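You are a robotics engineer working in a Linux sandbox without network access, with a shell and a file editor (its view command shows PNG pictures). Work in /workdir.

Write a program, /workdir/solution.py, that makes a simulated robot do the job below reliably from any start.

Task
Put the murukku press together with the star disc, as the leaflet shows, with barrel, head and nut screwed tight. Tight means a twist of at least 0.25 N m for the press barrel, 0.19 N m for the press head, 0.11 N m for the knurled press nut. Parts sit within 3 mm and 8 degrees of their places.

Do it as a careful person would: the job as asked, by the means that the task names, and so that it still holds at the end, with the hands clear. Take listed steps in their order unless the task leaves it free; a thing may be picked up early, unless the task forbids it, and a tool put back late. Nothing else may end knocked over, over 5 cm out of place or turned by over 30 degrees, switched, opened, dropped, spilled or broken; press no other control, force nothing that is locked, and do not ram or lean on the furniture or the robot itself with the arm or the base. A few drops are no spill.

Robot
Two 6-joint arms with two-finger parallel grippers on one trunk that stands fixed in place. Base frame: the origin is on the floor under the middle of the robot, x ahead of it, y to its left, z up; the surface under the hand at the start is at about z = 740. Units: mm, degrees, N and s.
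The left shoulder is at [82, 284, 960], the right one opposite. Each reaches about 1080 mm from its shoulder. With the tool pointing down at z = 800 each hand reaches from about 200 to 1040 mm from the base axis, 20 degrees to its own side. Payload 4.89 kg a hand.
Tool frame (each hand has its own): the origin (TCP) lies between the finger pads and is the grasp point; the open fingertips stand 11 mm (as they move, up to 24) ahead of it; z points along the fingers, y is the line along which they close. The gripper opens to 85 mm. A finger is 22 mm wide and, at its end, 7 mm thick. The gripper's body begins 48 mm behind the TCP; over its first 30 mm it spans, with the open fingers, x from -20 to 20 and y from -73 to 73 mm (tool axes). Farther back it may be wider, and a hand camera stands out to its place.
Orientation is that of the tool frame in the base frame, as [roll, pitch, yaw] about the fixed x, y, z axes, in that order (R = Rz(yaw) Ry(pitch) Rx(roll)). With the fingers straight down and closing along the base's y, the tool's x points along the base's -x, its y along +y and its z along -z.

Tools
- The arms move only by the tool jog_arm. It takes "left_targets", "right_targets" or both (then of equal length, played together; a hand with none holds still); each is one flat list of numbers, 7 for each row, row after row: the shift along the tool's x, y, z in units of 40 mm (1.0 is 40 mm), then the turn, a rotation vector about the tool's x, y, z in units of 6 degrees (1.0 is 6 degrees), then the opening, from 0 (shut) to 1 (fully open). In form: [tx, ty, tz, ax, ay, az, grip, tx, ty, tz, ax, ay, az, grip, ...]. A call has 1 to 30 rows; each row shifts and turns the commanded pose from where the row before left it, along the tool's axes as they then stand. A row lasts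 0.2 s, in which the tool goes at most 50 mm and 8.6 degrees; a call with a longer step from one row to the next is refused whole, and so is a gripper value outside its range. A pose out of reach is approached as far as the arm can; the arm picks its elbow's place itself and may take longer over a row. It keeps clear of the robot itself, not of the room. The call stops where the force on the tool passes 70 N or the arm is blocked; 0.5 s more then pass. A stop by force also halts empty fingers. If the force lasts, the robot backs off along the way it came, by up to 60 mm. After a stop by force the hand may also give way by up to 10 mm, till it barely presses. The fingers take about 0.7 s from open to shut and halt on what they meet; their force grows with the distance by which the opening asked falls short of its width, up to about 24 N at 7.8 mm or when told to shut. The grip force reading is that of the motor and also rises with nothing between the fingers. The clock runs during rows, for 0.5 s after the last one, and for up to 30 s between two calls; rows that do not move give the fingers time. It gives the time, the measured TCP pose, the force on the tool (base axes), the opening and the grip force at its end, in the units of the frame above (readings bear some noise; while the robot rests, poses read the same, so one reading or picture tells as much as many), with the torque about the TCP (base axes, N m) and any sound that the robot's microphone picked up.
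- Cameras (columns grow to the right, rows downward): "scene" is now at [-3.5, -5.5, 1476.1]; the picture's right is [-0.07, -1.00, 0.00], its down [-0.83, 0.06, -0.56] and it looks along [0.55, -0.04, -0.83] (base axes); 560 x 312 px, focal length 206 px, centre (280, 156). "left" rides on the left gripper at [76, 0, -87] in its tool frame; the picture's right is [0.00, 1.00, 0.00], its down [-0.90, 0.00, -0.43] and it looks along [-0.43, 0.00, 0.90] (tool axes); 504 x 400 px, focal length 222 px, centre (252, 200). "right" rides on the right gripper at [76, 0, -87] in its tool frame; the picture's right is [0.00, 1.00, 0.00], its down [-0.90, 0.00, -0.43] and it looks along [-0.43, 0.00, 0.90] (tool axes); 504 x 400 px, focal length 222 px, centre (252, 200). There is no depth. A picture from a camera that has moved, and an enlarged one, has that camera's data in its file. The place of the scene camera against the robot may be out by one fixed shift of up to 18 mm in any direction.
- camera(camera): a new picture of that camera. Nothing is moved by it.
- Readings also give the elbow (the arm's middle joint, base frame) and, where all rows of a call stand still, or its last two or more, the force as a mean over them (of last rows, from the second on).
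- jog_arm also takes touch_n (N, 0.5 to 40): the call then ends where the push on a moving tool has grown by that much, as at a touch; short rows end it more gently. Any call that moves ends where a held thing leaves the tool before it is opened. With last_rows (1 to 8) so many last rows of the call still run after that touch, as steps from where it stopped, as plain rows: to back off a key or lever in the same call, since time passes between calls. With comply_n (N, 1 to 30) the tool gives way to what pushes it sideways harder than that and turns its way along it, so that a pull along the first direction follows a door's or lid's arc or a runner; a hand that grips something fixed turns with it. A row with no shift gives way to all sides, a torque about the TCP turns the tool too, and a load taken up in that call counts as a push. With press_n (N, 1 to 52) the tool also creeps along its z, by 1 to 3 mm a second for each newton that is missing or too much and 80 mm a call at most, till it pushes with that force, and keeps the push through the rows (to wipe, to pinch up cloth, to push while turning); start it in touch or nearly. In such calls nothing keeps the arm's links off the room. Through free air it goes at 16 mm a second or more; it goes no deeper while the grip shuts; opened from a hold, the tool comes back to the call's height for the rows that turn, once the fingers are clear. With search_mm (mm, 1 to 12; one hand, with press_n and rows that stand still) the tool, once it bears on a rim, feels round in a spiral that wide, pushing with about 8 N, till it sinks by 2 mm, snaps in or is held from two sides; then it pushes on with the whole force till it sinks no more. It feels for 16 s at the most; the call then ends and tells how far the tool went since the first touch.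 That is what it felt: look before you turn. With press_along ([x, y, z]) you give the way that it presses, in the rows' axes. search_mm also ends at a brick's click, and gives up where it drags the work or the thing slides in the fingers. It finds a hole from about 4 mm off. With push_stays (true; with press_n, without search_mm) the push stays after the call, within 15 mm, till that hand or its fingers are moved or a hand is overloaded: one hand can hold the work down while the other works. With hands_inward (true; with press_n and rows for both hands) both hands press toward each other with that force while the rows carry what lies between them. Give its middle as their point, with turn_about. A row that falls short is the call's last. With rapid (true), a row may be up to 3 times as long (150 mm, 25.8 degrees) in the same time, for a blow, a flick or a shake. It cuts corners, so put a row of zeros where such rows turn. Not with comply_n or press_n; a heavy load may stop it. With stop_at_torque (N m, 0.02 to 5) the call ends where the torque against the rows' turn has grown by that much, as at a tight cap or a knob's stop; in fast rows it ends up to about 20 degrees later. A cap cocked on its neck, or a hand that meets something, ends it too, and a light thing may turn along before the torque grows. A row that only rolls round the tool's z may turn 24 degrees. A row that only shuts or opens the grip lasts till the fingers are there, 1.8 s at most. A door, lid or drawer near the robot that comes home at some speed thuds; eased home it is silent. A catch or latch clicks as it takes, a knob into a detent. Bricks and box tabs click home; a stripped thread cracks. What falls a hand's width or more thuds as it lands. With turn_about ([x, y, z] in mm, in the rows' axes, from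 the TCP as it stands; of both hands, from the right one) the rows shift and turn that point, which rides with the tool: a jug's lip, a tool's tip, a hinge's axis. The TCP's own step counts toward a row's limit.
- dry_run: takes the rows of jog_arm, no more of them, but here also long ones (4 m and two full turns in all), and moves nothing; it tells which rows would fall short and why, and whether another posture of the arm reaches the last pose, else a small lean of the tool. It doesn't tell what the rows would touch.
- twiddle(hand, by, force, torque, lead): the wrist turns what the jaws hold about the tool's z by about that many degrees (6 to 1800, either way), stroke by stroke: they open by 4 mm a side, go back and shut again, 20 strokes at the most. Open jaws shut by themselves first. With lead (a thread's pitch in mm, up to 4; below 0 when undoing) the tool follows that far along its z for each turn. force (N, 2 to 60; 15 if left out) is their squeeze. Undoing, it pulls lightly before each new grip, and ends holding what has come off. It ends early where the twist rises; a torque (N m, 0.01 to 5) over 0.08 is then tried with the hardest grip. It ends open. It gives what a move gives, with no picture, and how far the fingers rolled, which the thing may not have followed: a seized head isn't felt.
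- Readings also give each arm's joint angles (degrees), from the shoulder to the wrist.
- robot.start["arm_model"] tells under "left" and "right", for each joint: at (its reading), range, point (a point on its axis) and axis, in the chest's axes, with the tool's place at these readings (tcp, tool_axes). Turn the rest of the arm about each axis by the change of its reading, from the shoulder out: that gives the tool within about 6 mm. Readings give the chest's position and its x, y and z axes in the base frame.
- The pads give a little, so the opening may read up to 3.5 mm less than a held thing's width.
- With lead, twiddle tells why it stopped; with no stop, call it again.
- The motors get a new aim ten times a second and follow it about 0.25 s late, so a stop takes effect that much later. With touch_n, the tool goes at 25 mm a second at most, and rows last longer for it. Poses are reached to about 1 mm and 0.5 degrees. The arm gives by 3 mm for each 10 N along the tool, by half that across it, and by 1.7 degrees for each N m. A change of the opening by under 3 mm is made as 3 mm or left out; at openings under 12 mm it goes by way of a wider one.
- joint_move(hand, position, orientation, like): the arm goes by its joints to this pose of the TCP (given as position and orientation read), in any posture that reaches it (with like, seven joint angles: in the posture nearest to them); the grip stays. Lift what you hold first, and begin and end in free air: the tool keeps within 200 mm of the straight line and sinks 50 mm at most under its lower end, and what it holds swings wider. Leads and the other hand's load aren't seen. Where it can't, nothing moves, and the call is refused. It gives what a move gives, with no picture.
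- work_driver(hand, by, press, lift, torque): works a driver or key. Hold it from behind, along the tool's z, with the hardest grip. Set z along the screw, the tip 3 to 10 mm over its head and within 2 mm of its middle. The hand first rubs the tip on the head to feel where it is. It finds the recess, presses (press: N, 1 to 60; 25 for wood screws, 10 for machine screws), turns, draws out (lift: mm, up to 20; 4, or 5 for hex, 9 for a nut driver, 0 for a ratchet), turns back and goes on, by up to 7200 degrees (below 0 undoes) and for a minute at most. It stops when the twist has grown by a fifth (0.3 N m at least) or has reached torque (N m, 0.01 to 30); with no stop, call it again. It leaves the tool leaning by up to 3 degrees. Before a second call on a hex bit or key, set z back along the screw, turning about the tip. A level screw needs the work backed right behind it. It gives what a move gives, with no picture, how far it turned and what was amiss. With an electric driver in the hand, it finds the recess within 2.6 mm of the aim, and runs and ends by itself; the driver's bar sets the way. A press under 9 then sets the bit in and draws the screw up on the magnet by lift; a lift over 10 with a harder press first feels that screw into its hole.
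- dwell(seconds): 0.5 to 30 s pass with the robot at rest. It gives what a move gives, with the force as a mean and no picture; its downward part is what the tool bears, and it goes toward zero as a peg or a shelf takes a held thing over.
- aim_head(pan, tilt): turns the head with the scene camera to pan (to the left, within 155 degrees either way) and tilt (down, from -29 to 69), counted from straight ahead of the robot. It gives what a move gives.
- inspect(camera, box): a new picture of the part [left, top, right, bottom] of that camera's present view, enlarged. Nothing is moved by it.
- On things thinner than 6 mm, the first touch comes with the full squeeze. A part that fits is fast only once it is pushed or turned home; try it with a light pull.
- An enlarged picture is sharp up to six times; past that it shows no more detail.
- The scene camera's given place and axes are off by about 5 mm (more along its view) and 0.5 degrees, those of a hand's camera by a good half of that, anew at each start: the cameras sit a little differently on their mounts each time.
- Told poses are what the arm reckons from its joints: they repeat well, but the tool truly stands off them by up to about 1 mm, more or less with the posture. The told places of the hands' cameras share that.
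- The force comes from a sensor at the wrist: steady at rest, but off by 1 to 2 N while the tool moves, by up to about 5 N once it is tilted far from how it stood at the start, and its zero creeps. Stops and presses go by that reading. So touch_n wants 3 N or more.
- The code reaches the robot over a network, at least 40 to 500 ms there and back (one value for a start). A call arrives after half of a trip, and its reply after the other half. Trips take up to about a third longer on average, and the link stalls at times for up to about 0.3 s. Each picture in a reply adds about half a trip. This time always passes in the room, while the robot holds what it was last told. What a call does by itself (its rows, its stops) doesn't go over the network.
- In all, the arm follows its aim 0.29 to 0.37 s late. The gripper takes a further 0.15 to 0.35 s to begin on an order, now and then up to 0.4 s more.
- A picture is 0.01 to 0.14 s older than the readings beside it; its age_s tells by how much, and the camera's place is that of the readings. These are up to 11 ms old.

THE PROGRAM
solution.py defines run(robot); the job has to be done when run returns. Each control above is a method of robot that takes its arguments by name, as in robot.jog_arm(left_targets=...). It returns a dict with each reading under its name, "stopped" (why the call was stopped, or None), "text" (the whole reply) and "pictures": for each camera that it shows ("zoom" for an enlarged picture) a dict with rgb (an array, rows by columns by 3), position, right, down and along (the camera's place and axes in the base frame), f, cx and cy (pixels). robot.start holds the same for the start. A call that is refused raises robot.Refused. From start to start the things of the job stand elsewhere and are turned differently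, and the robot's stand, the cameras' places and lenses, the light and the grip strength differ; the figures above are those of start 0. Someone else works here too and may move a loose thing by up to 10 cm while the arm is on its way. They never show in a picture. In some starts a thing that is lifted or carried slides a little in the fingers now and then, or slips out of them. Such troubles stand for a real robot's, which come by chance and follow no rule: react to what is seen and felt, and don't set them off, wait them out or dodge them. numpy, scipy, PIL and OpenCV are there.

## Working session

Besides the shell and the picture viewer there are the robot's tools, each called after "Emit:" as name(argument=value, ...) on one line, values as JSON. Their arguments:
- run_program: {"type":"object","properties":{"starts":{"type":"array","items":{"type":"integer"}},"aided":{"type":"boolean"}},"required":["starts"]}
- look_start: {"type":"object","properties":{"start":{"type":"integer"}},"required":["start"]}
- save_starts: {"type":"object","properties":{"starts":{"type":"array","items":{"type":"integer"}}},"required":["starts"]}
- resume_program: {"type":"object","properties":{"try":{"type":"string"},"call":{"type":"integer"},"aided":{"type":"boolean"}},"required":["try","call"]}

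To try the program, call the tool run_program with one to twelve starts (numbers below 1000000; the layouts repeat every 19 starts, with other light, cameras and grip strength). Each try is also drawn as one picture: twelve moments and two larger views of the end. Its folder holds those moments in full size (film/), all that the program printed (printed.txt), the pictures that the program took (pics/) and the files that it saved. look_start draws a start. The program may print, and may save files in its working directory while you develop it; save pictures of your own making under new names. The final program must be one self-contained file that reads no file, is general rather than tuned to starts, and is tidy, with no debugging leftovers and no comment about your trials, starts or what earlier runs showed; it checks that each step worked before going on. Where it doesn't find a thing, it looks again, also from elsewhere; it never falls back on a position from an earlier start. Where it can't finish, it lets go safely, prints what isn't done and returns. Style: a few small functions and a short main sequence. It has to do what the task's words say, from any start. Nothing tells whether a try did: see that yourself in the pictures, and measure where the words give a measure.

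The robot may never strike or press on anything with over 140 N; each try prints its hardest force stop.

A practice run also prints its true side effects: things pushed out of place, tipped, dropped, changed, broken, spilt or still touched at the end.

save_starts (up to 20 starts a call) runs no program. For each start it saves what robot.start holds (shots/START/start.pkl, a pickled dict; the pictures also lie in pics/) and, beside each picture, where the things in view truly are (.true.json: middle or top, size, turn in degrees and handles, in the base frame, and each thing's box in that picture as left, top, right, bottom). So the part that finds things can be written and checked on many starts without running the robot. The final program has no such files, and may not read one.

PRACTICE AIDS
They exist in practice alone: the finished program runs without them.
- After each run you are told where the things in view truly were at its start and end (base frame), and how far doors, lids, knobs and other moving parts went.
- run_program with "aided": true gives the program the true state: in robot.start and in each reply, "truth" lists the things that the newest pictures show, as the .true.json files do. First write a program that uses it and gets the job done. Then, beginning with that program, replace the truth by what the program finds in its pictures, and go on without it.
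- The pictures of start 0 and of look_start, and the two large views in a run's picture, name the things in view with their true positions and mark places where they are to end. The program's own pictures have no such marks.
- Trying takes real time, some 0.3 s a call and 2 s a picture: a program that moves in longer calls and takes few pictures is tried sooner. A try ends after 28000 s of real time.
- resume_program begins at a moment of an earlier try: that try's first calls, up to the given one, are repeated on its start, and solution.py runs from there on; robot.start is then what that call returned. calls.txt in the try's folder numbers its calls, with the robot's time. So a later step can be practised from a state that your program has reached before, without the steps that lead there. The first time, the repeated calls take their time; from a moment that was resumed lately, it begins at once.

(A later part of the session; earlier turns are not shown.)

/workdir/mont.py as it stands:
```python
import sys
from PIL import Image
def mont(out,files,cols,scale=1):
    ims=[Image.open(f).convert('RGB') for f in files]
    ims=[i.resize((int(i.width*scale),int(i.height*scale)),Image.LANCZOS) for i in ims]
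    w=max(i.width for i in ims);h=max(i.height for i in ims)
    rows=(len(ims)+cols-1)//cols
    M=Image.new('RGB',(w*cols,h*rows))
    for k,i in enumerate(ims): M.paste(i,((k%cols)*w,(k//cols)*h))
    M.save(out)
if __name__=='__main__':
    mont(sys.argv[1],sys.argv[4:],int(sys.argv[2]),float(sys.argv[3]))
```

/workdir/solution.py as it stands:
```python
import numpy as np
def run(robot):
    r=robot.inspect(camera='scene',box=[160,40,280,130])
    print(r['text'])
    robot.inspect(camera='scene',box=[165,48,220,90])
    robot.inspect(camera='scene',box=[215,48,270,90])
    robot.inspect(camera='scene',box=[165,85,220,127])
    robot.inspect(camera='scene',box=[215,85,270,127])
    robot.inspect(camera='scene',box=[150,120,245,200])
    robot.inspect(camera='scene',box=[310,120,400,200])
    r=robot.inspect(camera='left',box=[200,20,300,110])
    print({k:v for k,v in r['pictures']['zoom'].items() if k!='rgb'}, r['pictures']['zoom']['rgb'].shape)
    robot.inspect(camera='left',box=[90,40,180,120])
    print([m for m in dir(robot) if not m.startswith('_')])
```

View /tmp/a.png

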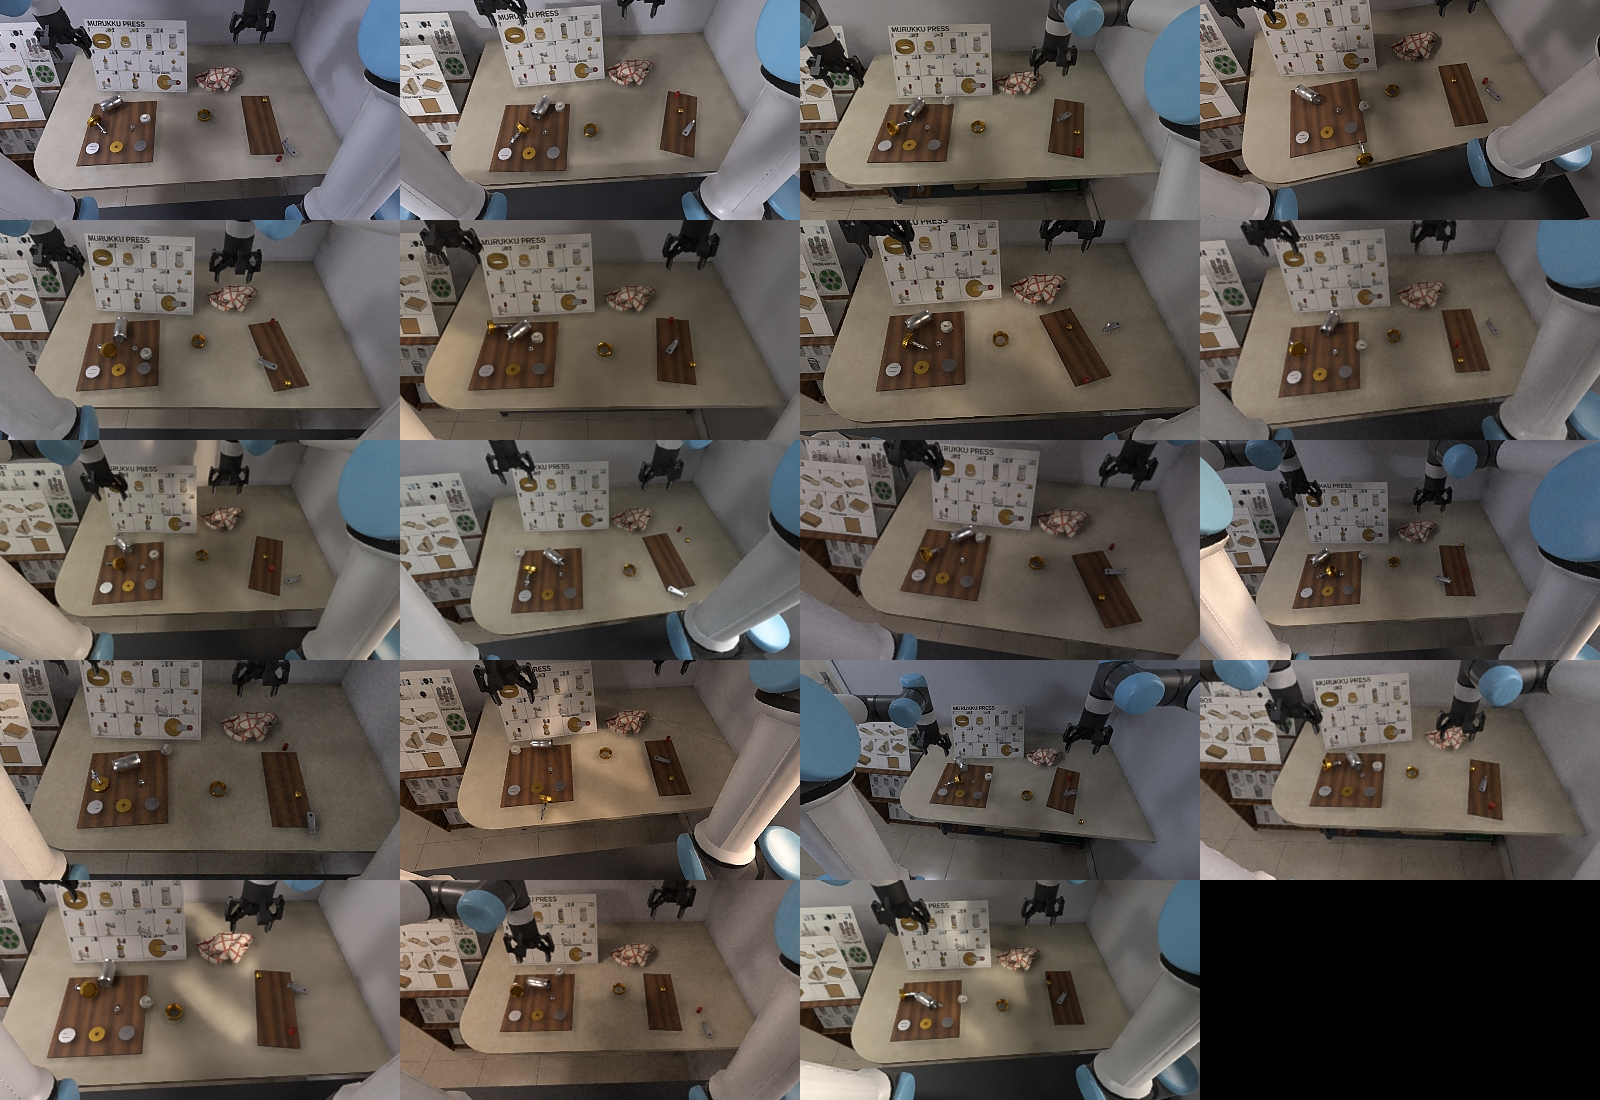

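View /workdir/runs/003_start0/film.png

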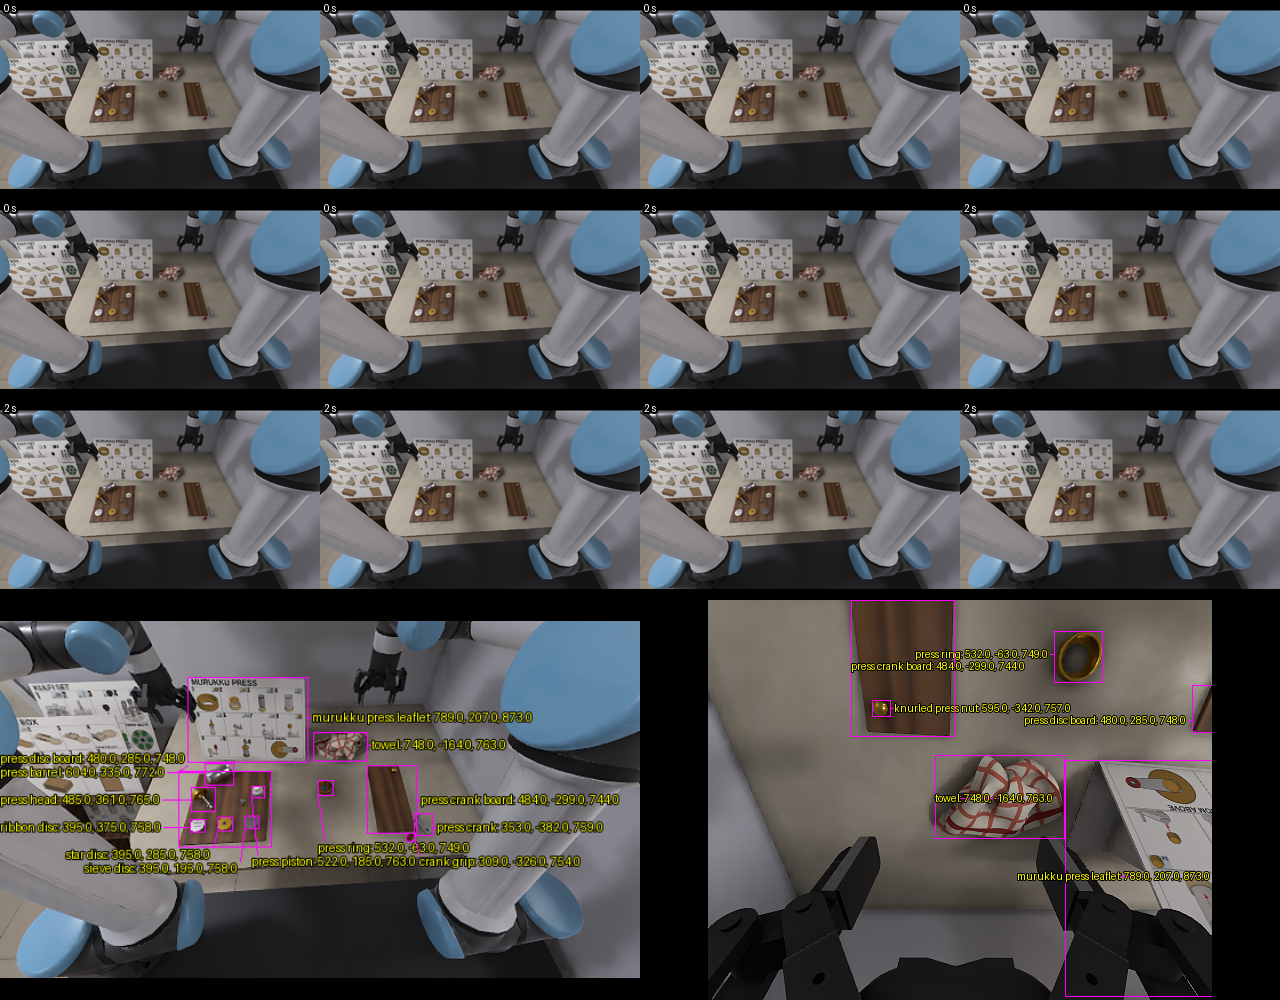

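```bash
mkdir -p /workdir/dev; cd /workdir; cat > dev/lib0.py <<'E'
import numpy as np, pickle, time
from scipy.spatial.transform import Rotation as Rot
DOWN=np.diag([-1.,1.,-1.])
def rz(a): return Rot.from_euler('z',a,degrees=True).as_matrix()
def ry(a): return Rot.from_euler('y',a,degrees=True).as_matrix()
def rx(a): return Rot.from_euler('x',a,degrees=True).as_matrix()
def down(yaw=0,tilt=0): return rz(yaw)@DOWN@ry(tilt)
class Bot:
    def __init__(s,robot):
        s.r=robot; s.last=dict(robot.start); s.truth={}; s.note(robot.start); s.grip={'left':1.,'right':1.}; s.shots=[]
    def note(s,r):
        s.last.update({k:v for k,v in r.items()})
        tr=r.get('truth')
        if tr:
            for t in (tr['things'] if isinstance(tr,dict) else tr): s.truth[t['name']]=t
        return r
    def call(s,name,**k):
        t=time.time(); r=s.note(getattr(s.r,name)(**k)); s.dt=time.time()-t
        return r
    def pose(s,h):
        return np.array(s.last[h+'_position'],float),Rot.from_euler('xyz',s.last[h+'_orientation'],degrees=True).as_matrix()
    def rows(s,p0,R0,p1,R1,g,step=40,turn=8):
        rv=Rot.from_matrix(R0.T@R1).as_rotvec()
        n=max(1,int(np.ceil(max(np.linalg.norm(p1-p0)/step,np.degrees(np.linalg.norm(rv))/turn))))
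        out=[]
        for i in range(n):
            Ri=R0@Rot.from_rotvec(rv*i/n).as_matrix()
            out.append([*(Ri.T@(p1-p0)/n/40),*(np.degrees(rv)/n/6),g])
        return out
    def jog(s,h,rows,**k):
        for i in range(0,len(rows),30):
            r=s.call('jog_arm',**{h+'_targets':[float(x) for x in np.ravel(rows[i:i+30])]},**k)
            if r['stopped']: break
        return r
    def move(s,h,p=None,R=None,g=None,step=40,turn=8,still=0,**k):
        p0,R0=s.pose(h)
        p=p0 if p is None else np.array(p,float); R=R0 if R is None else R
        if g is not None: s.grip[h]=g
        r=s.jog(h,s.rows(p0,R0,p,R,s.grip[h],step,turn)+[[0]*6+[s.grip[h]]]*still,**k)
        p1,R1=s.pose(h)
        print(f"[{r['time']:.1f}] {h} ->",p1,'err',(p1-p).round(1),'%.2f'%np.degrees(Rot.from_matrix(R.T@R1).magnitude()),'F',r[h+'_contact_force'],'T',r[h+'_ft_torque'],'op',r[h+'_opening'],r[h+'_grip_force'],r['stopped'],'dt %.1f'%s.dt)
        return r
    def cam(s,h):
        if h=='scene':
            c=s.r.start['pictures']['scene']; return c['position'],np.array([c['right'],c['down'],c['along']]).T,c['f'],c['cx'],c['cy']
        p,R=s.pose(h)
        return p+R@[76,0,-87],R@np.array([[0,1,0],[-.9025,0,-.4306],[-.4306,0,.9025]]).T,222.1,252,200
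    def zoom(s,h,P,rad,tag=''):
        c,A,f,cx,cy=s.cam(h); q=A.T@(np.array(P)-c); u,v=cx+f*q[0]/q[2],cy+f*q[1]/q[2]; r=f*rad/q[2]
        W,H=2*cx,2*cy
        box=[int(max(0,u-r*W/H)),int(max(0,v-r)),int(min(W,u+r*W/H)),int(min(H,v+r))]
        rr=s.call('inspect',camera=h,box=box)
        pic=dict(rr['pictures']['zoom']); pic['tag']=tag; pic['hand']=h; pic['truth']=dict(s.truth)
        if h!='scene': pic['pose']=s.pose(h)
        s.shots.append(pic); return pic
    def save(s): pickle.dump(s.shots,open('shots.pkl','wb'))
E
cat > dev/e1.py <<'E'
def run(robot):
    b=Bot(robot)
    print(type(robot.start['truth']), str(robot.start['truth'])[:300])
    T={k:np.array(v['centre']) for k,v in b.truth.items()}
    first=True
    for h,names in (('right',[('press ring',34),('press crank',42),('crank grip',20),('knurled press nut',18)]),('left',[('star disc',30),('press washer',22),('press piston',28),('press head',55),('press barrel',55)])):
        for n,rad in names:
            for yaw,tilt in ((0,25),(0,-20)):
                R=down(yaw,tilt)
                r=b.move(h,T[n]-R@[0,0,70],R)
                if first: print(r['text'],r.keys(),r.get('pictures',{}).keys()); first=False
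                b.zoom(h,T[n],rad,n); print(b.dt)
            b.move(h,b.pose(h)[0]+[0,0,80],down())
        b.move(h,[500,-300 if h=='right' else 300,1000],down())
    b.save()
E
cat dev/lib0.py dev/e1.py > solution.py
```

```text
(no output)
```

Emit:
run_program(starts=[0], aided=true)

```text
start 0: the program ran to its end; ended at 56 s after 47 calls; force stops 0; side effects: none; picture: runs/004_start0/film.png
truly, at the start (base frame, mm): press ring middle [532.0, -63.0, 749.0], turned -107.0 degrees; star disc middle [395.0, 285.0, 758.0], turned 90.0 degrees; press piston middle [522.0, 185.0, 763.0], turned -77.0 degrees; press crank middle [353.0, -382.0, 759.0], turned 23.0 degrees; press washer middle [485.0, 235.0, 757.0], turned 90.0 degrees; crank grip middle [309.0, -326.0, 754.0], turned -150.0 degrees; press barrel middle [604.0, 335.0, 772.0], turned -165.0 degrees; press head middle [485.0, 361.0, 765.0], turned -136.0 degrees; knurled press nut middle [595.0, -342.0, 757.0], turned 47.0 degrees; towel middle [748.0, -164.0, 763.0], its own corners [[807.0, -182.0, 741.0], [778.0, -259.0, 741.0], [778.0, -248.0, 750.0], [782.0, -48.0, 741.0]], 23% lying open; murukku press leaflet middle [789.0, 207.0, 873.0], turned -95.0 degrees; press disc board middle [480.0, 285.0, 748.0], turned -90.0 degrees; ribbon disc middle [395.0, 375.0, 758.0], turned 90.0 degrees; press crank board middle [484.0, -299.0, 744.0], turned -93.0 degrees; sieve disc middle [395.0, 195.0, 758.0], turned 90.0 degrees
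truly, at the end (base frame, mm): press ring middle [578.0, 23.0, 749.0], turned -106.0 degrees; star disc middle [395.0, 285.0, 758.0], turned 90.0 degrees; press piston middle [522.0, 185.0, 763.0], turned -77.0 degrees; press crank middle [353.0, -382.0, 759.0], turned 23.0 degrees; press washer middle [485.0, 235.0, 757.0], turned 90.0 degrees; crank grip middle [309.0, -326.0, 754.0], turned -150.0 degrees; press barrel middle [604.0, 335.0, 772.0], turned -165.0 degrees; press head middle [485.0, 361.0, 765.0], turned -136.0 degrees; knurled press nut middle [595.0, -342.0, 757.0], turned 47.0 degrees; press crank board middle [484.0, -299.0, 744.0], turned -93.0 degrees; press disc board middle [480.0, 285.0, 748.0], turned -90.0 degrees; ribbon disc middle [395.0, 375.0, 758.0], turned 90.0 degrees; sieve disc middle [395.0, 195.0, 758.0], turned 90.0 degrees; murukku press leaflet middle [789.0, 207.0, 873.0], turned -95.0 degrees; towel middle [748.0, -164.0, 763.0], its own corners [[807.0, -182.0, 741.0], [778.0, -259.0, 741.0], [778.0, -248.0, 750.0], [782.0, -48.0, 741.0]], 23% lying open
.0 None dt 1.7
0.4318718910217285
[23.1] right -> [ 571.5 -341.4  903.2] err [0.5 0.4 0.5] 0.20 F [0.1, -0.6, -1.1] T [0.1, -0.01, 0.0] op 85.1 0.1 None dt 1.1
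[24.7] right -> [ 499.4 -300.   999.9] err [-0.6  0.  -0.1] 0.22 F [-0.3, -0.8, 0.3] T [0.14, -0.06, 0.01] op 85.1 0.1 None dt 1.2
[27.1] left -> [424.1 285.2 821.8] err [-0.5  0.2  0.4] 0.14 F [0.7, -2.0, -1.9] T [0.23, 0.2, -0.1] op 85.1 0.0 None dt 2.0
0.4369535446166992
[29.2] left -> [372.4 285.3 823.1] err [ 1.3  0.3 -0.7] 0.80 F [0.2, 1.0, 1.6] T [-0.11, 0.14, -0.06] op 85.1 0.1 None dt 1.6
0.4283435344696045
[30.8] left -> [372.8 285.8 903.7] err [0.4 0.5 0.6] 0.14 F [0.7, -0.6, -0.8] T [0.08, 0.09, 0.0] op 85.1 0.1 None dt 1.2
[32.7] left -> [514.4 234.7 819.2] err [-0.2 -0.3 -1.2] 0.20 F [1.5, -1.6, -1.6] T [0.18, 0.27, -0.1] op 85.1 0.0 None dt 1.7
0.4538137912750244
[34.9] left -> [460.2 235.6 823.9] err [-0.9  0.6  1.1] 0.25 F [0.0, 1.3, 0.6] T [-0.16, 0.06, -0.07] op 85.1 0.0 None dt 1.6
0.4715456962585449
[36.5] left -> [461.  235.4 903.8] err [ 0.8 -0.2 -0.1] 0.40 F [-0.3, -0.8, -0.4] T [0.12, -0.03, 0.0] op 85.1 0.0 None dt 1.2
[38.0] left -> [551.2 185.  826.4] err [-0.4  0.  -0. ] 0.29 F [0.6, -1.7, -1.6] T [0.17, 0.16, -0.08] op 85.1 0.1 None dt 1.5
0.44187259674072266
[40.2] left -> [497.7 185.  828.5] err [-0.4  0.  -0.3] 0.69 F [0.2, 0.5, 0.8] T [-0.04, 0.11, -0.04] op 85.1 0.0 None dt 1.8
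0.48997998237609863
[41.8] left -> [498.5 184.6 908.6] err [ 0.8 -0.4  0.1] 0.32 F [0.2, -0.8, 0.1] T [0.12, 0.03, -0.01] op 85.1 0.1 None dt 1.2
[43.6] left -> [514.4 361.7 827.8] err [-0.2  0.7 -0.6] 0.14 F [0.6, -2.2, -1.7] T [0.27, 0.15, -0.11] op 85.1 0.0 None dt 1.5
0.5422656536102295
[45.7] left -> [461.2 360.5 831.1] err [ 0.1 -0.5  0.3] 0.22 F [-1.2, 1.3, 0.6] T [-0.15, -0.11, -0.07] op 85.1 0.1 None dt 1.7
0.5073845386505127
[47.3] left -> [461.2 360.1 911.6] err [ 0.  -0.4  0.5] 0.22 F [0.0, -0.1, -0.9] T [0.03, 0.0, 0.01] op 85.1 0.1 None dt 1.3
[50.0] left -> [633.5 335.2 836.1] err [-0.1  0.2  0.7] 0.10 F [0.1, -1.5, -2.2] T [0.16, 0.12, -0.08] op 85.1 0.0 None dt 2.4
0.5722968578338623
[53.0] left -> [579.9 335.  836.8] err [-0.2  0.  -1. ] 0.11 F [-0.4, 0.6, 1.3] T [-0.06, 0.04, -0.04] op 85.1 0.1 None dt 2.3
0.5994758605957031
[54.6] left -> [579.7 335.  916.6] err [-0.2  0.  -0.2] 0.25 F [0.9, -0.2, -0.4] T [0.03, 0.13, -0.01] op 85.1 0.0 None dt 1.2
[56.2] left -> [ 501.   300.4 1000.6] err [1.  0.4 0.6] 0.00 F [0.3, -0.1, 0.5] T [0.02, 0.04, 0.01] op 85.1 0.1 None dt 1.2
```

```bash
cd /workdir; head -32 runs/004_start0/printed.txt | cut -c1-400; ls runs/004_start0 ; P=runs/004_start0/pics; ls $P | grep png | head -30 | tr '\n' ' '; python3 mont.py /tmp/a.png 4 0.85 $(ls $P/*zoom.png | head -8); python3 mont.py /tmp/b.png 4 0.85 $(ls $P/*zoom.png | tail -10)
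```

```text
<class 'list'> [{'name': 'press ring', 'centre': [532.0, -63.0, 749.0], 'size': [57.0, 57.0, 18.0], 'yaw': -107.0, 'tilt': 0, 'foot_top_z': [740.0, 758.0]}, {'name': 'star disc', 'centre': [395.0, 285.0, 758.0], 'size': [47.0, 47.0, 2.0], 'yaw': 90.0, 'tilt': 0, 'foot_top_z': [757.0, 759.0]}, {'name': 'press pisto
[2.3] right -> [561.1 -63.  812.7] err [-0.5  0.   0.3] 0.28 F [-0.9, 0.1, 0.9] T [0.0, -0.2, 0.03] op 85.1 0.1 None dt 2.1
time: 2.3
left_position: [603.0, 371.7, 1020.4]
left_orientation: [-180.0, 0.0, -180.0]
left_contact_force: [-0.3, -0.3, -0.2]
left_ft_torque: [0.04, -0.04, 0.01]
left_opening: 85.1
left_grip_force: 0.0
left_joint angles: [-9.1, 7.4, 0.0, 100.3, 107.7, 90.0, -9.1]
left_elbow: [115.1, 422.0, 1380.8]
right_position: [561.1, -63.0, 812.7]
right_orientation: [-179.8, -24.9, -179.9]
right_contact_force: [-0.9, 0.1, 0.9]
right_ft_torque: [0.0, -0.2, 0.03]
right_opening: 85.1
right_grip_force: 0.1
right_joint angles: [19.7, 39.4, 0.0, 84.0, 99.7, 82.1, 17.9]
right_elbow: [312.2, -322.2, 1288.0]
right joints allow a turn about the tool's z of: [150.0, -190.0]
chest position: [-0.1, 0.1, 960.2]
chest axes: [[1.0, 0.0001, 0.0001], [-0.0001, 1.0, 0.0], [-0.0001, 0.0, 1.0]]
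head pan, tilt: [-3.8, 56.3] dict_keys(['stopped', 'text', 'time', 'left_position', 'left_orientation', 'left_contact_force', 'left_ft_torque', 'left_opening', 'left_grip_force', 'left_joint angles', 'left_elbow', 'right_position', 'right_orientation', 'right_contact_force', 'right_ft_torque', 'right_opening', 'right_grip_force', 'right_joint angles', 'right_elbow', "right joints allow a turn abou
0.4921727180480957
[4.5] right -> [508.2 -63.1 814.7] err [ 0.1 -0.1 -0.1] 0.41 F [-0.1, -2.0, -0.5] T [0.27, -0.04, 0.09] op 85.1 0.1 None dt 1.8
0.4256448745727539
[6.1] right -> [508.3 -62.6 894.7] err [0.1 0.5 0. ] 0.28 F [0.4, -0.8, 1.3] T [0.12, 0.02, -0.01] op 85.1 0.0 None dt 1.1
[8.6] right -> [ 383.9 -382.8  823.2] err [ 1.3 -0.8  0.8] 0.49 F [0.1, 1.3, 0.6] T [-0.16, -0.05, 0.11] op 85.1 0.0 None dt 2.2
0.6578316688537598
[10.6] right -> [ 344.7 -381.7  824.2] err [15.6  0.3 -0.6] 13.01 F [-0.1, -1.1, 0.3] T [0.17, -0.03, 0.03] op 85.1 0.1 None dt 1.4
0.645221471786499
[12.0] right -> [ 344.3 -382.2  904.8] err [-0.4 -0.5  0.6] 0.55 F [-0.9, -0.5, -0.7] T [0.08, -0.16, 0.0] op 85.1 0.0 None dt 1.0
calls.txt
film
film.png
pics
printed.txt
shots.pkl
solution.py
000_left.png 000_right.png 000_scene.png 002_zoom.png 004_zoom.png 008_zoom.png 010_zoom.png 014_zoom.png 016_zoom.png 020_zoom.png 022_zoom.png 027_zoom.png 029_zoom.png 033_zoom.png 035_zoom.png 039_zoom.png 041_zoom.png 045_zoom.png 047_zoom.png 051_zoom.png 054_zoom.png 
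```

View /tmp/a.png

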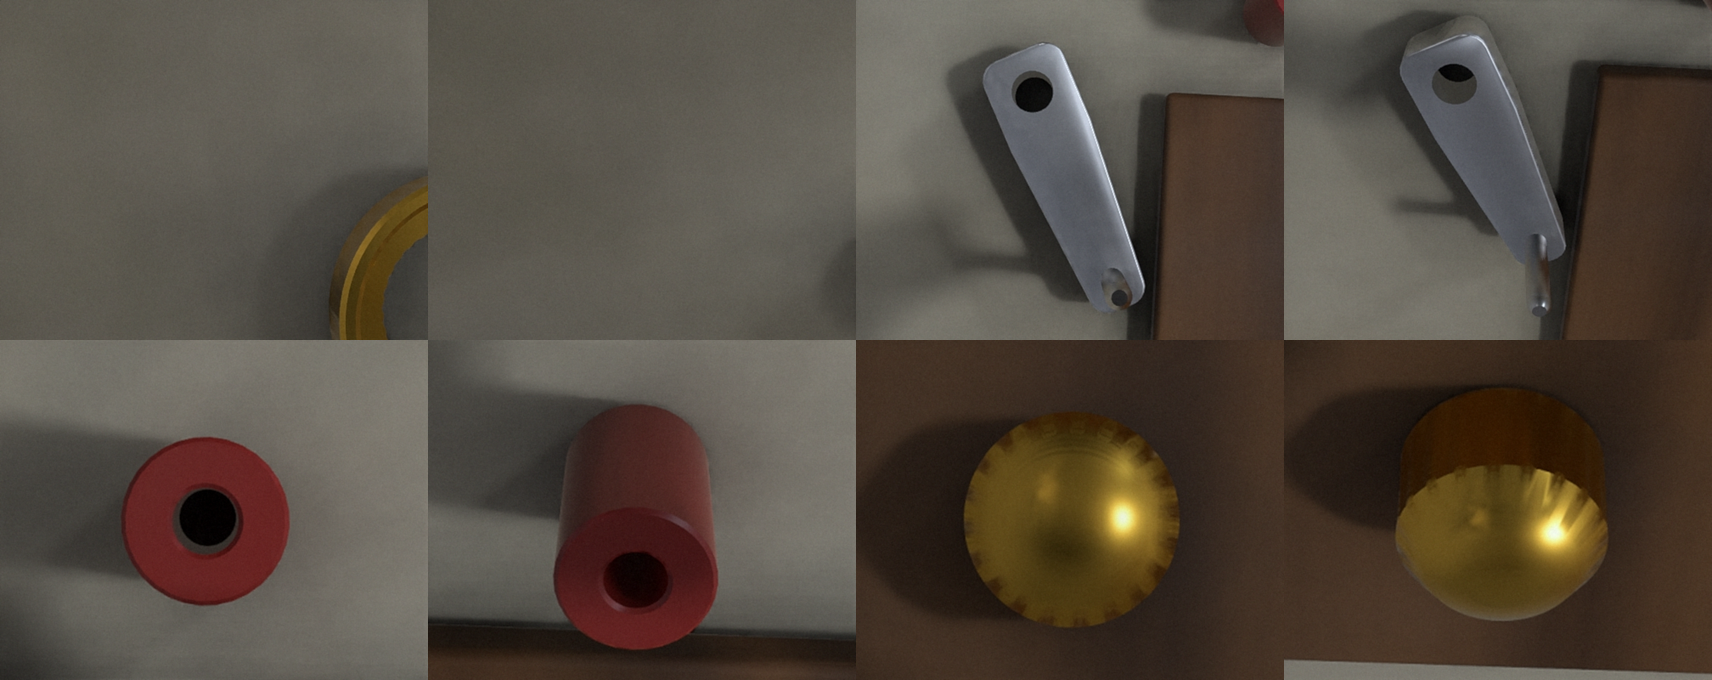

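View /tmp/b.png

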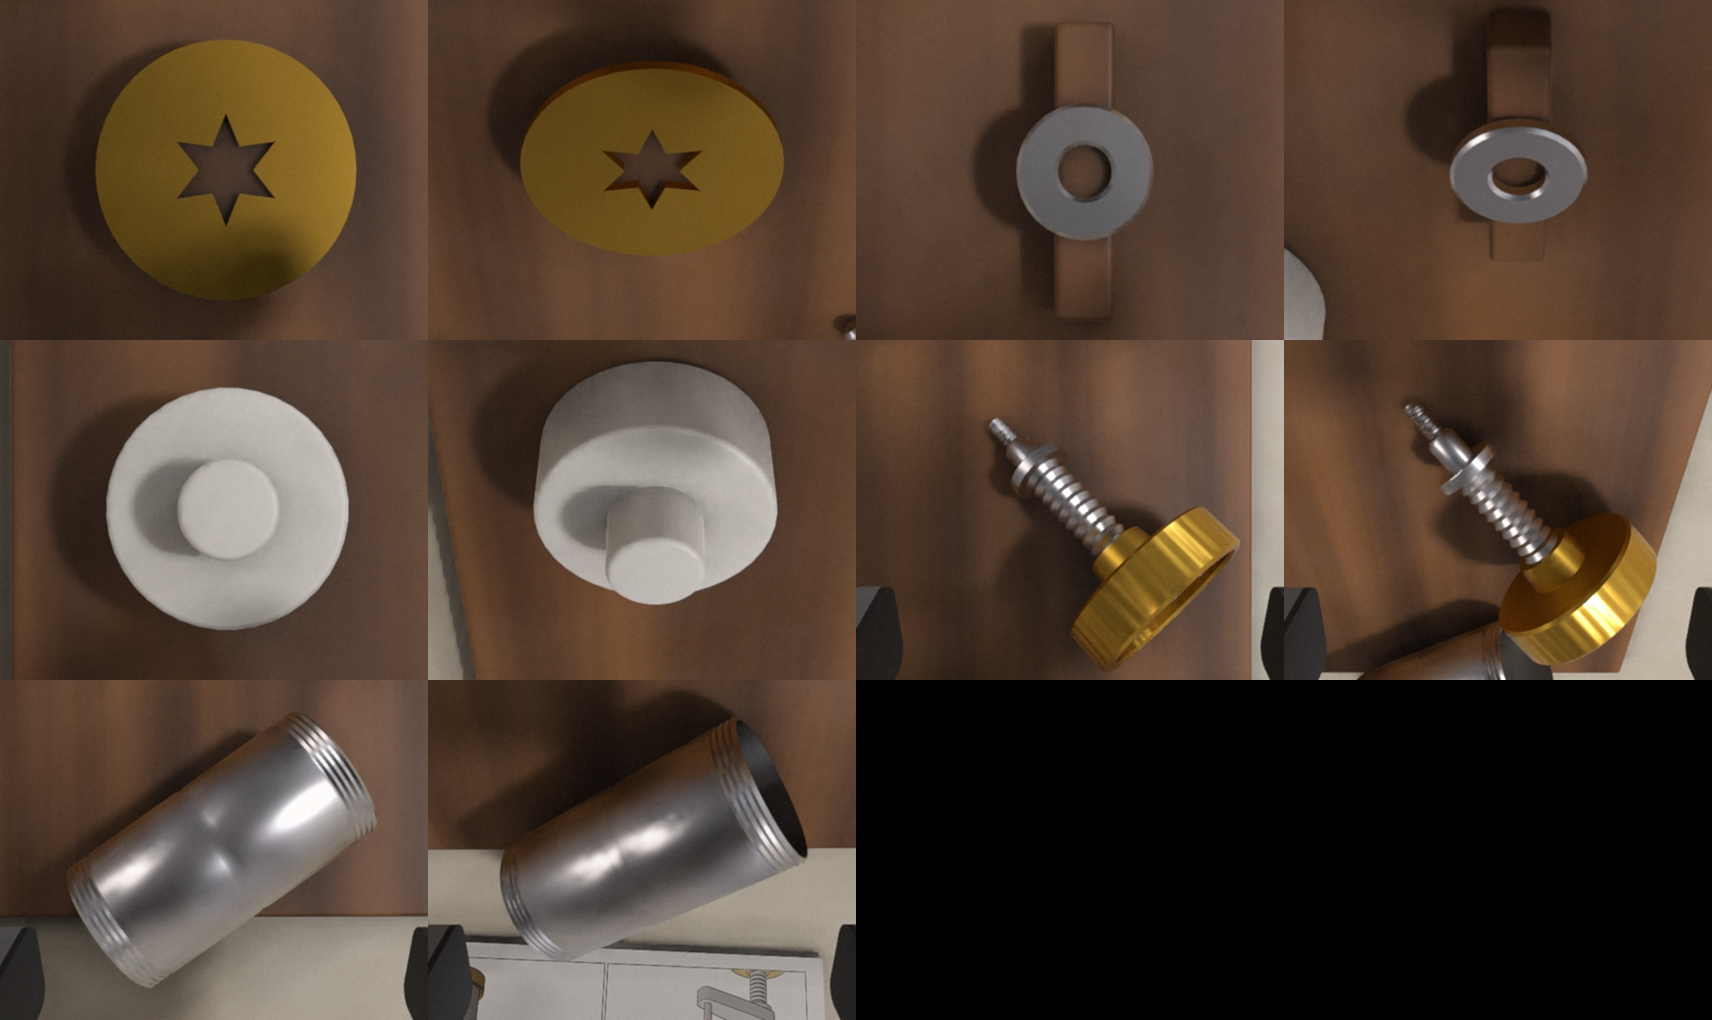

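```bash
cd /workdir; cat > dev/viz.py <<'E'
import numpy as np, cv2, pickle
def proj(pic,P):
    q=(np.asarray(P,float)-pic['position'])@np.array([pic['right'],pic['down'],pic['along']]).T
    return np.stack([pic['cx']+pic['f']*q[...,0]/q[...,2],pic['cy']+pic['f']*q[...,1]/q[...,2]],-1)
def ray(pic,u,v):
    d=pic['along']+(u-pic['cx'])/pic['f']*pic['right']+(v-pic['cy'])/pic['f']*pic['down']; return d/np.linalg.norm(d)
def tri(obs):
    A=np.zeros((3,3));b=np.zeros(3)
    for pic,u,v in obs:
        d=ray(pic,u,v);M=np.eye(3)-np.outer(d,d);A+=M;b+=M@pic['position']
    return np.linalg.solve(A,b)
def rect(pic,O,ex,ey,xr,yr,s=10,grid=5,gain=1.3):
    xs=np.arange(xr[0],xr[1],1/s);ys=np.arange(yr[0],yr[1],1/s)
    P=np.array(O)+xs[None,:,None]*np.array(ex)+ys[:,None,None]*np.array(ey)
    uv=(proj(pic,P)-.5).astype(np.float32)
    im=cv2.remap(np.ascontiguousarray(pic['rgb'][...,::-1]),uv[...,0],uv[...,1],cv2.INTER_CUBIC)
    im=np.clip(im*gain,0,255).astype(np.uint8); o=im.copy()
    for x in range(int(np.ceil(xr[0]/grid))*grid,int(xr[1]),grid):
        X=int(round((x-xr[0])*s));cv2.line(o,(X,0),(X,9999),(0,255,0),1);cv2.putText(im,str(x),(X+1,10),0,.35,(255,255,255))
    for y in range(int(np.ceil(yr[0]/grid))*grid,int(yr[1]),grid):
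        Y=int(round((y-yr[0])*s));cv2.line(o,(0,Y),(9999,Y),(0,255,0),1);cv2.putText(im,str(y),(1,Y-1),0,.35,(255,255,255))
    return cv2.addWeighted(im,.75,o,.25,0)
def tile(ims,cols):
    h=max(i.shape[0] for i in ims);w=max(i.shape[1] for i in ims)
    M=np.zeros((h*((len(ims)+cols-1)//cols),w*cols,3),np.uint8)
    for k,i in enumerate(ims): M[(k//cols)*h:(k//cols)*h+i.shape[0],(k%cols)*w:(k%cols)*w+i.shape[1]]=i
    return M
E
cat > /tmp/m.py <<'E'
import sys; sys.path.insert(0,'dev')
from viz import *
S=pickle.load(open('runs/004_start0/shots.pkl','rb'))
k=1/.85
h1,h2=S[14],S[15]
tip=tri([(h1,(994-856)*k,(422-340)*k),(h2,(1410-1284)*k,(407-340)*k)])
rim=tri([(h1,((1239+1107)/2-856)*k,((541+668)/2-340)*k),(h2,((1655+1530)/2-1284)*k,((565+658)/2-340)*k)])
print(tip,rim,np.linalg.norm(tip-rim))
a=np.array([tip[0]-rim[0],tip[1]-rim[1],0]);a/=np.linalg.norm(a);a=a*np.cos(np.radians(19));a[2]=-np.sin(np.radians(19))
O=tip-90*a
v=h1['position']-(O+45*a);ey=np.cross(v,a);ey/=np.linalg.norm(ey)
im1=rect(h1,O,a,ey,(-10,95),(-32,32),9)
cr=S[2];ex=np.array([np.cos(np.radians(23)),np.sin(np.radians(23)),0]);ey=np.array([-ex[1],ex[0],0])
im2=rect(cr,[353,-382,750],ex,ey,(-45,45),(-20,20),9)
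cr=S[3]
im3=rect(cr,[353,-382,750],ex,ey,(-45,45),(-20,20),9)
cv2.imwrite('/tmp/a.png',np.hstack([tile([im1],1)[:576],tile([im2,im3],1)[:720][70:646]]))
E
python3 /tmp/m.py
```

```text
[454.11813421 334.97366595 752.25195752] [511.09122966 391.74050065 786.59642838] 87.45255744941446
```

View /tmp/a.png

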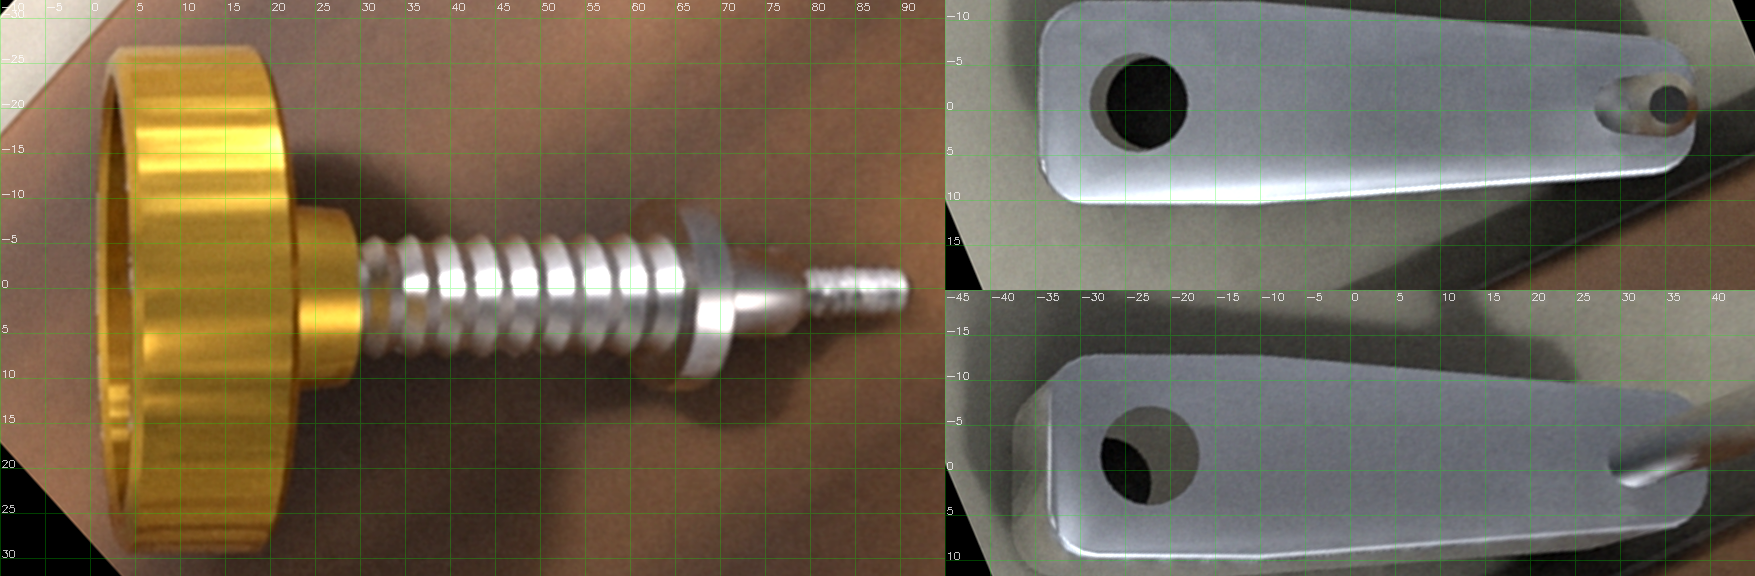

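```bash
cd /workdir; cat > dev/e2.py <<'E'
def run(robot):
    b=Bot(robot)
    h='left'
    b.move(h,[450,20,850],down())
    for i in range(5): b.move(h,[450,20,850],down())
    print('zero rows')
    for i in range(3):
        b.jog(h,[[0]*6+[1]]*2); print(b.last['left_position'],b.last['left_orientation'])
    print('rel z 5')
    for i in range(5):
        b.jog(h,[[0,0,5/40,0,0,0,1]]); print(b.last['left_position'],b.last['left_orientation'])
    print('rel z 5 slow')
    for i in range(4):
        b.jog(h,[[0,0,1/40,0,0,0,1]]*5); print(b.last['left_position'],b.last['left_orientation'])
    print('rel x .3')
    for i in range(5):
        b.jog(h,[[.3/40,0,0,0,0,0,1]]); print(b.last['left_position'],b.last['left_orientation'])
    for g in (1,.7,.5,.25,0):
        b.move(h,[420,20,775],down(),g=g,still=4)
        r=b.move(h,[420,20,745],down(),step=2,touch_n=4)
        r=b.call('dwell',seconds=.5); print('   ',r['left_position'],r['left_contact_force'],r['left_opening'])
    print(r['text'])
    b.move(h,[450,20,900],down(),g=1)
    b.move('right',[450,-300,950],down(90,-60))
    r=b.call('camera',camera='right')
    b.move(h,[450,20,900],down(90))
    r=b.call('camera',camera='right')
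    b.move(h,[450,20,900],down(0),g=.25,still=3)
    r=b.call('camera',camera='right')
    r=b.call('camera',camera='left')
    r=b.call('camera',camera='scene')
E
cat dev/lib0.py dev/e2.py > solution.py
python3 - <<'E'
import pickle,numpy as np
from scipy.spatial.transform import Rotation as Rot
np.set_printoptions(precision=3,suppress=True,linewidth=200)
for s in range(6):
    st=pickle.load(open(f'/workdir/shots/{s}/start.pkl','rb'))
    for h in ('left','right'):
        R=Rot.from_euler('xyz',st[h+'_orientation'],degrees=True).as_matrix();c=st['pictures'][h]
        print(s,h,R.T@(c['position']-st[h+'_position']),R.T@c['along'],R.T@c['right'])
E
```

```text
0 left [ 76.3   1.1 -87.5] [-0.431  0.     0.902] [-0.  1. -0.]
0 right [ 76.8   0.9 -87.8] [-0.431 -0.     0.902] [-0.  1.  0.]
1 left [ 76.2     1.152 -87.298] [-0.428 -0.001  0.904] [0.001 1.    0.001]
1 right [ 76.6   0.9 -87.9] [-0.429 -0.     0.903] [0. 1. 0.]
2 left [ 76.252   1.248 -87.269] [-0.429  0.     0.903] [-0.001  1.    -0.001]
2 right [ 76.654   1.2   -88.066] [-0.429  0.001  0.903] [-0.     1.    -0.001]
3 left [ 76.3   1.1 -87.4] [-0.431  0.001  0.902] [ 0.001  1.    -0.001]
3 right [ 76.5   1.  -88. ] [-0.431  0.     0.902] [ 0.  1. -0.]
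4 left [ 76.2   0.8 -87.5] [-0.43   0.001  0.903] [ 0.001  1.    -0.001]
4 right [ 76.6   0.8 -87.8] [-0.43   0.001  0.903] [ 0.001  1.    -0.   ]
5 left [ 76.2   1.  -87.3] [-0.43   0.     0.903] [0.001 1.    0.   ]
5 right [ 76.501   0.566 -87.8  ] [-0.43   0.001  0.903] [0.002 1.    0.   ]
```

Emit:
run_program(starts=[0], aided=true)

```text
start 0: the program ran to its end; ended at 68 s after 47 calls; force stops 0; side effects: none; picture: runs/005_start0/film.png
truly, at the start (base frame, mm): press ring middle [532.0, -63.0, 749.0], turned -107.0 degrees; star disc middle [395.0, 285.0, 758.0], turned 90.0 degrees; press piston middle [522.0, 185.0, 763.0], turned -77.0 degrees; press crank middle [353.0, -382.0, 759.0], turned 23.0 degrees; press washer middle [485.0, 235.0, 757.0], turned 90.0 degrees; crank grip middle [309.0, -326.0, 754.0], turned -150.0 degrees; press barrel middle [604.0, 335.0, 772.0], turned -165.0 degrees; press head middle [485.0, 361.0, 765.0], turned -136.0 degrees; knurled press nut middle [595.0, -342.0, 757.0], turned 47.0 degrees; towel middle [748.0, -164.0, 763.0], its own corners [[807.0, -182.0, 741.0], [778.0, -259.0, 741.0], [778.0, -248.0, 750.0], [782.0, -48.0, 741.0]], 23% lying open; murukku press leaflet middle [789.0, 207.0, 873.0], turned -95.0 degrees; press disc board middle [480.0, 285.0, 748.0], turned -90.0 degrees; ribbon disc middle [395.0, 375.0, 758.0], turned 90.0 degrees; press crank board middle [484.0, -299.0, 744.0], turned -93.0 degrees; sieve disc middle [395.0, 195.0, 758.0], turned 90.0 degrees
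truly, at the end (base frame, mm): press ring middle [532.0, -63.0, 749.0], turned -107.0 degrees; star disc middle [395.0, 285.0, 758.0], turned 90.0 degrees; press piston middle [522.0, 185.0, 763.0], turned -77.0 degrees; press crank middle [353.0, -382.0, 759.0], turned 23.0 degrees; press washer middle [485.0, 235.0, 757.0], turned 90.0 degrees; crank grip middle [309.0, -326.0, 754.0], turned -150.0 degrees; press barrel middle [604.0, 335.0, 772.0], turned -165.0 degrees; press head middle [485.0, 361.0, 765.0], turned -136.0 degrees; knurled press nut middle [595.0, -342.0, 757.0], turned 47.0 degrees; sieve disc middle [395.0, 195.0, 758.0], turned 90.0 degrees; press crank board middle [484.0, -299.0, 744.0], turned -93.0 degrees; press disc board middle [480.0, 285.0, 748.0], turned -90.0 degrees; towel middle [748.0, -164.0, 763.0], its own corners [[807.0, -182.0, 741.0], [778.0, -259.0, 741.0], [778.0, -248.0, 750.0], [782.0, -48.0, 741.0]], 23% lying open; ribbon disc middle [395.0, 375.0, 758.0], turned 90.0 degrees; murukku press leaflet middle [789.0, 207.0, 873.0], turned -95.0 degrees
: the force on the tool changed by as much as was asked; the commanded pose now lies on the row's line, as far along as the tool got dt 1.8
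    [420.2, 19.8, 762.2] [0.3, -0.3, -0.3] 42.5
[47.3] left -> [419.3  21.  775.1] err [-0.7  1.   0.1] 0.00 F [0.6, -0.4, -0.9] T [0.06, 0.09, 0.0] op 21.2 0.1 None dt 1.2
[49.5] left -> [419.6  20.3 764.2] err [-0.4  0.3 19.2] 0.00 F [0.4, -0.8, -0.1] T [0.11, 0.04, 0.01] op 21.2 0.0 stopped in row 8 (left hand): the force on the tool changed by as much as was asked; the commanded pose now lies on the row's line, as far along as the tool got dt 1.7
    [419.7, 20.3, 764.2] [0.5, -0.7, -0.2] 21.2
[52.4] left -> [419.9  19.7 775. ] err [-0.1 -0.3  0. ] 0.00 F [0.5, -0.2, -0.5] T [0.03, 0.07, 0.0] op 0.0 17.3 None dt 1.3
[54.6] left -> [419.9  19.9 763.9] err [-0.1 -0.1 18.9] 0.00 F [-0.3, -0.6, 0.1] T [0.06, -0.05, 0.02] op 0.0 17.1 stopped in row 8 (left hand): the force on the tool changed by as much as was asked; the commanded pose now lies on the row's line, as far along as the tool got dt 2.0
    [419.9, 19.9, 763.9] [-0.1, -0.4, -0.8] 0.0
time: 55.8
left_position: [419.9, 19.9, 763.9]
left_orientation: [-180.0, 0.0, -180.0]
left_contact_force: [-0.1, -0.4, -0.8]
left_mean force: [-0.32, -0.55, -0.54]
left_ft_torque: [0.05, -0.02, 0.01]
left_opening: 0.0
left_grip_force: 17.2
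left_joint angles: [33.6, 28.8, 0.0, 117.7, 146.4, 90.0, 33.6]
left_elbow: [225.9, 301.0, 1333.1]
right_position: [652.5, -225.1, 1024.8]
right_orientation: [-180.0, 0.0, -180.0]
right_contact_force: [0.1, -0.4, 0.3]
right_mean force: [0.15, -0.47, 0.22]
right_ft_torque: [0.07, 0.01, 0.03]
right_opening: 85.1
right_grip_force: 0.1
right_joint angles: [5.8, 17.8, 0.0, 86.7, 104.5, 90.0, 5.8]
right_elbow: [187.9, -399.9, 1365.2]
chest position: [-0.0, 0.0, 960.2]
chest axes: [[1.0, 0.0, 0.0], [0.0, 1.0, 0.0], [0.0, 0.0, 1.0]]
head pan, tilt: [-3.8, 56.3]
[57.3] left -> [450.   20.7 899.5] err [ 0.   0.7 -0.5] 0.45 F [-0.1, -0.3, -0.8] T [0.04, -0.01, 0.0] op 85.1 0.1 None dt 1.2
[59.8] right -> [ 541.8 -263.9  984.7] err [91.8 36.1 34.7] 46.94 F [-0.4, -2.4, 1.9] T [0.14, -0.02, 0.02] op 85.1 0.1 stopped in row 10 (right hand): the arm was blocked; the commanded pose is now the measured one dt 1.9
[63.2] left -> [450.1  19.7 899.7] err [ 0.1 -0.3 -0.3] 0.17 F [-0.6, -0.4, -0.7] T [0.06, -0.09, -0.01] op 85.1 0.1 None dt 2.5
[67.2] left -> [450.   19.9 900. ] err [ 0.  -0.1  0. ] 0.10 F [0.0, 0.0, -0.3] T [0.0, 0.0, 0.0] op 20.9 0.2 None dt 2.9
```

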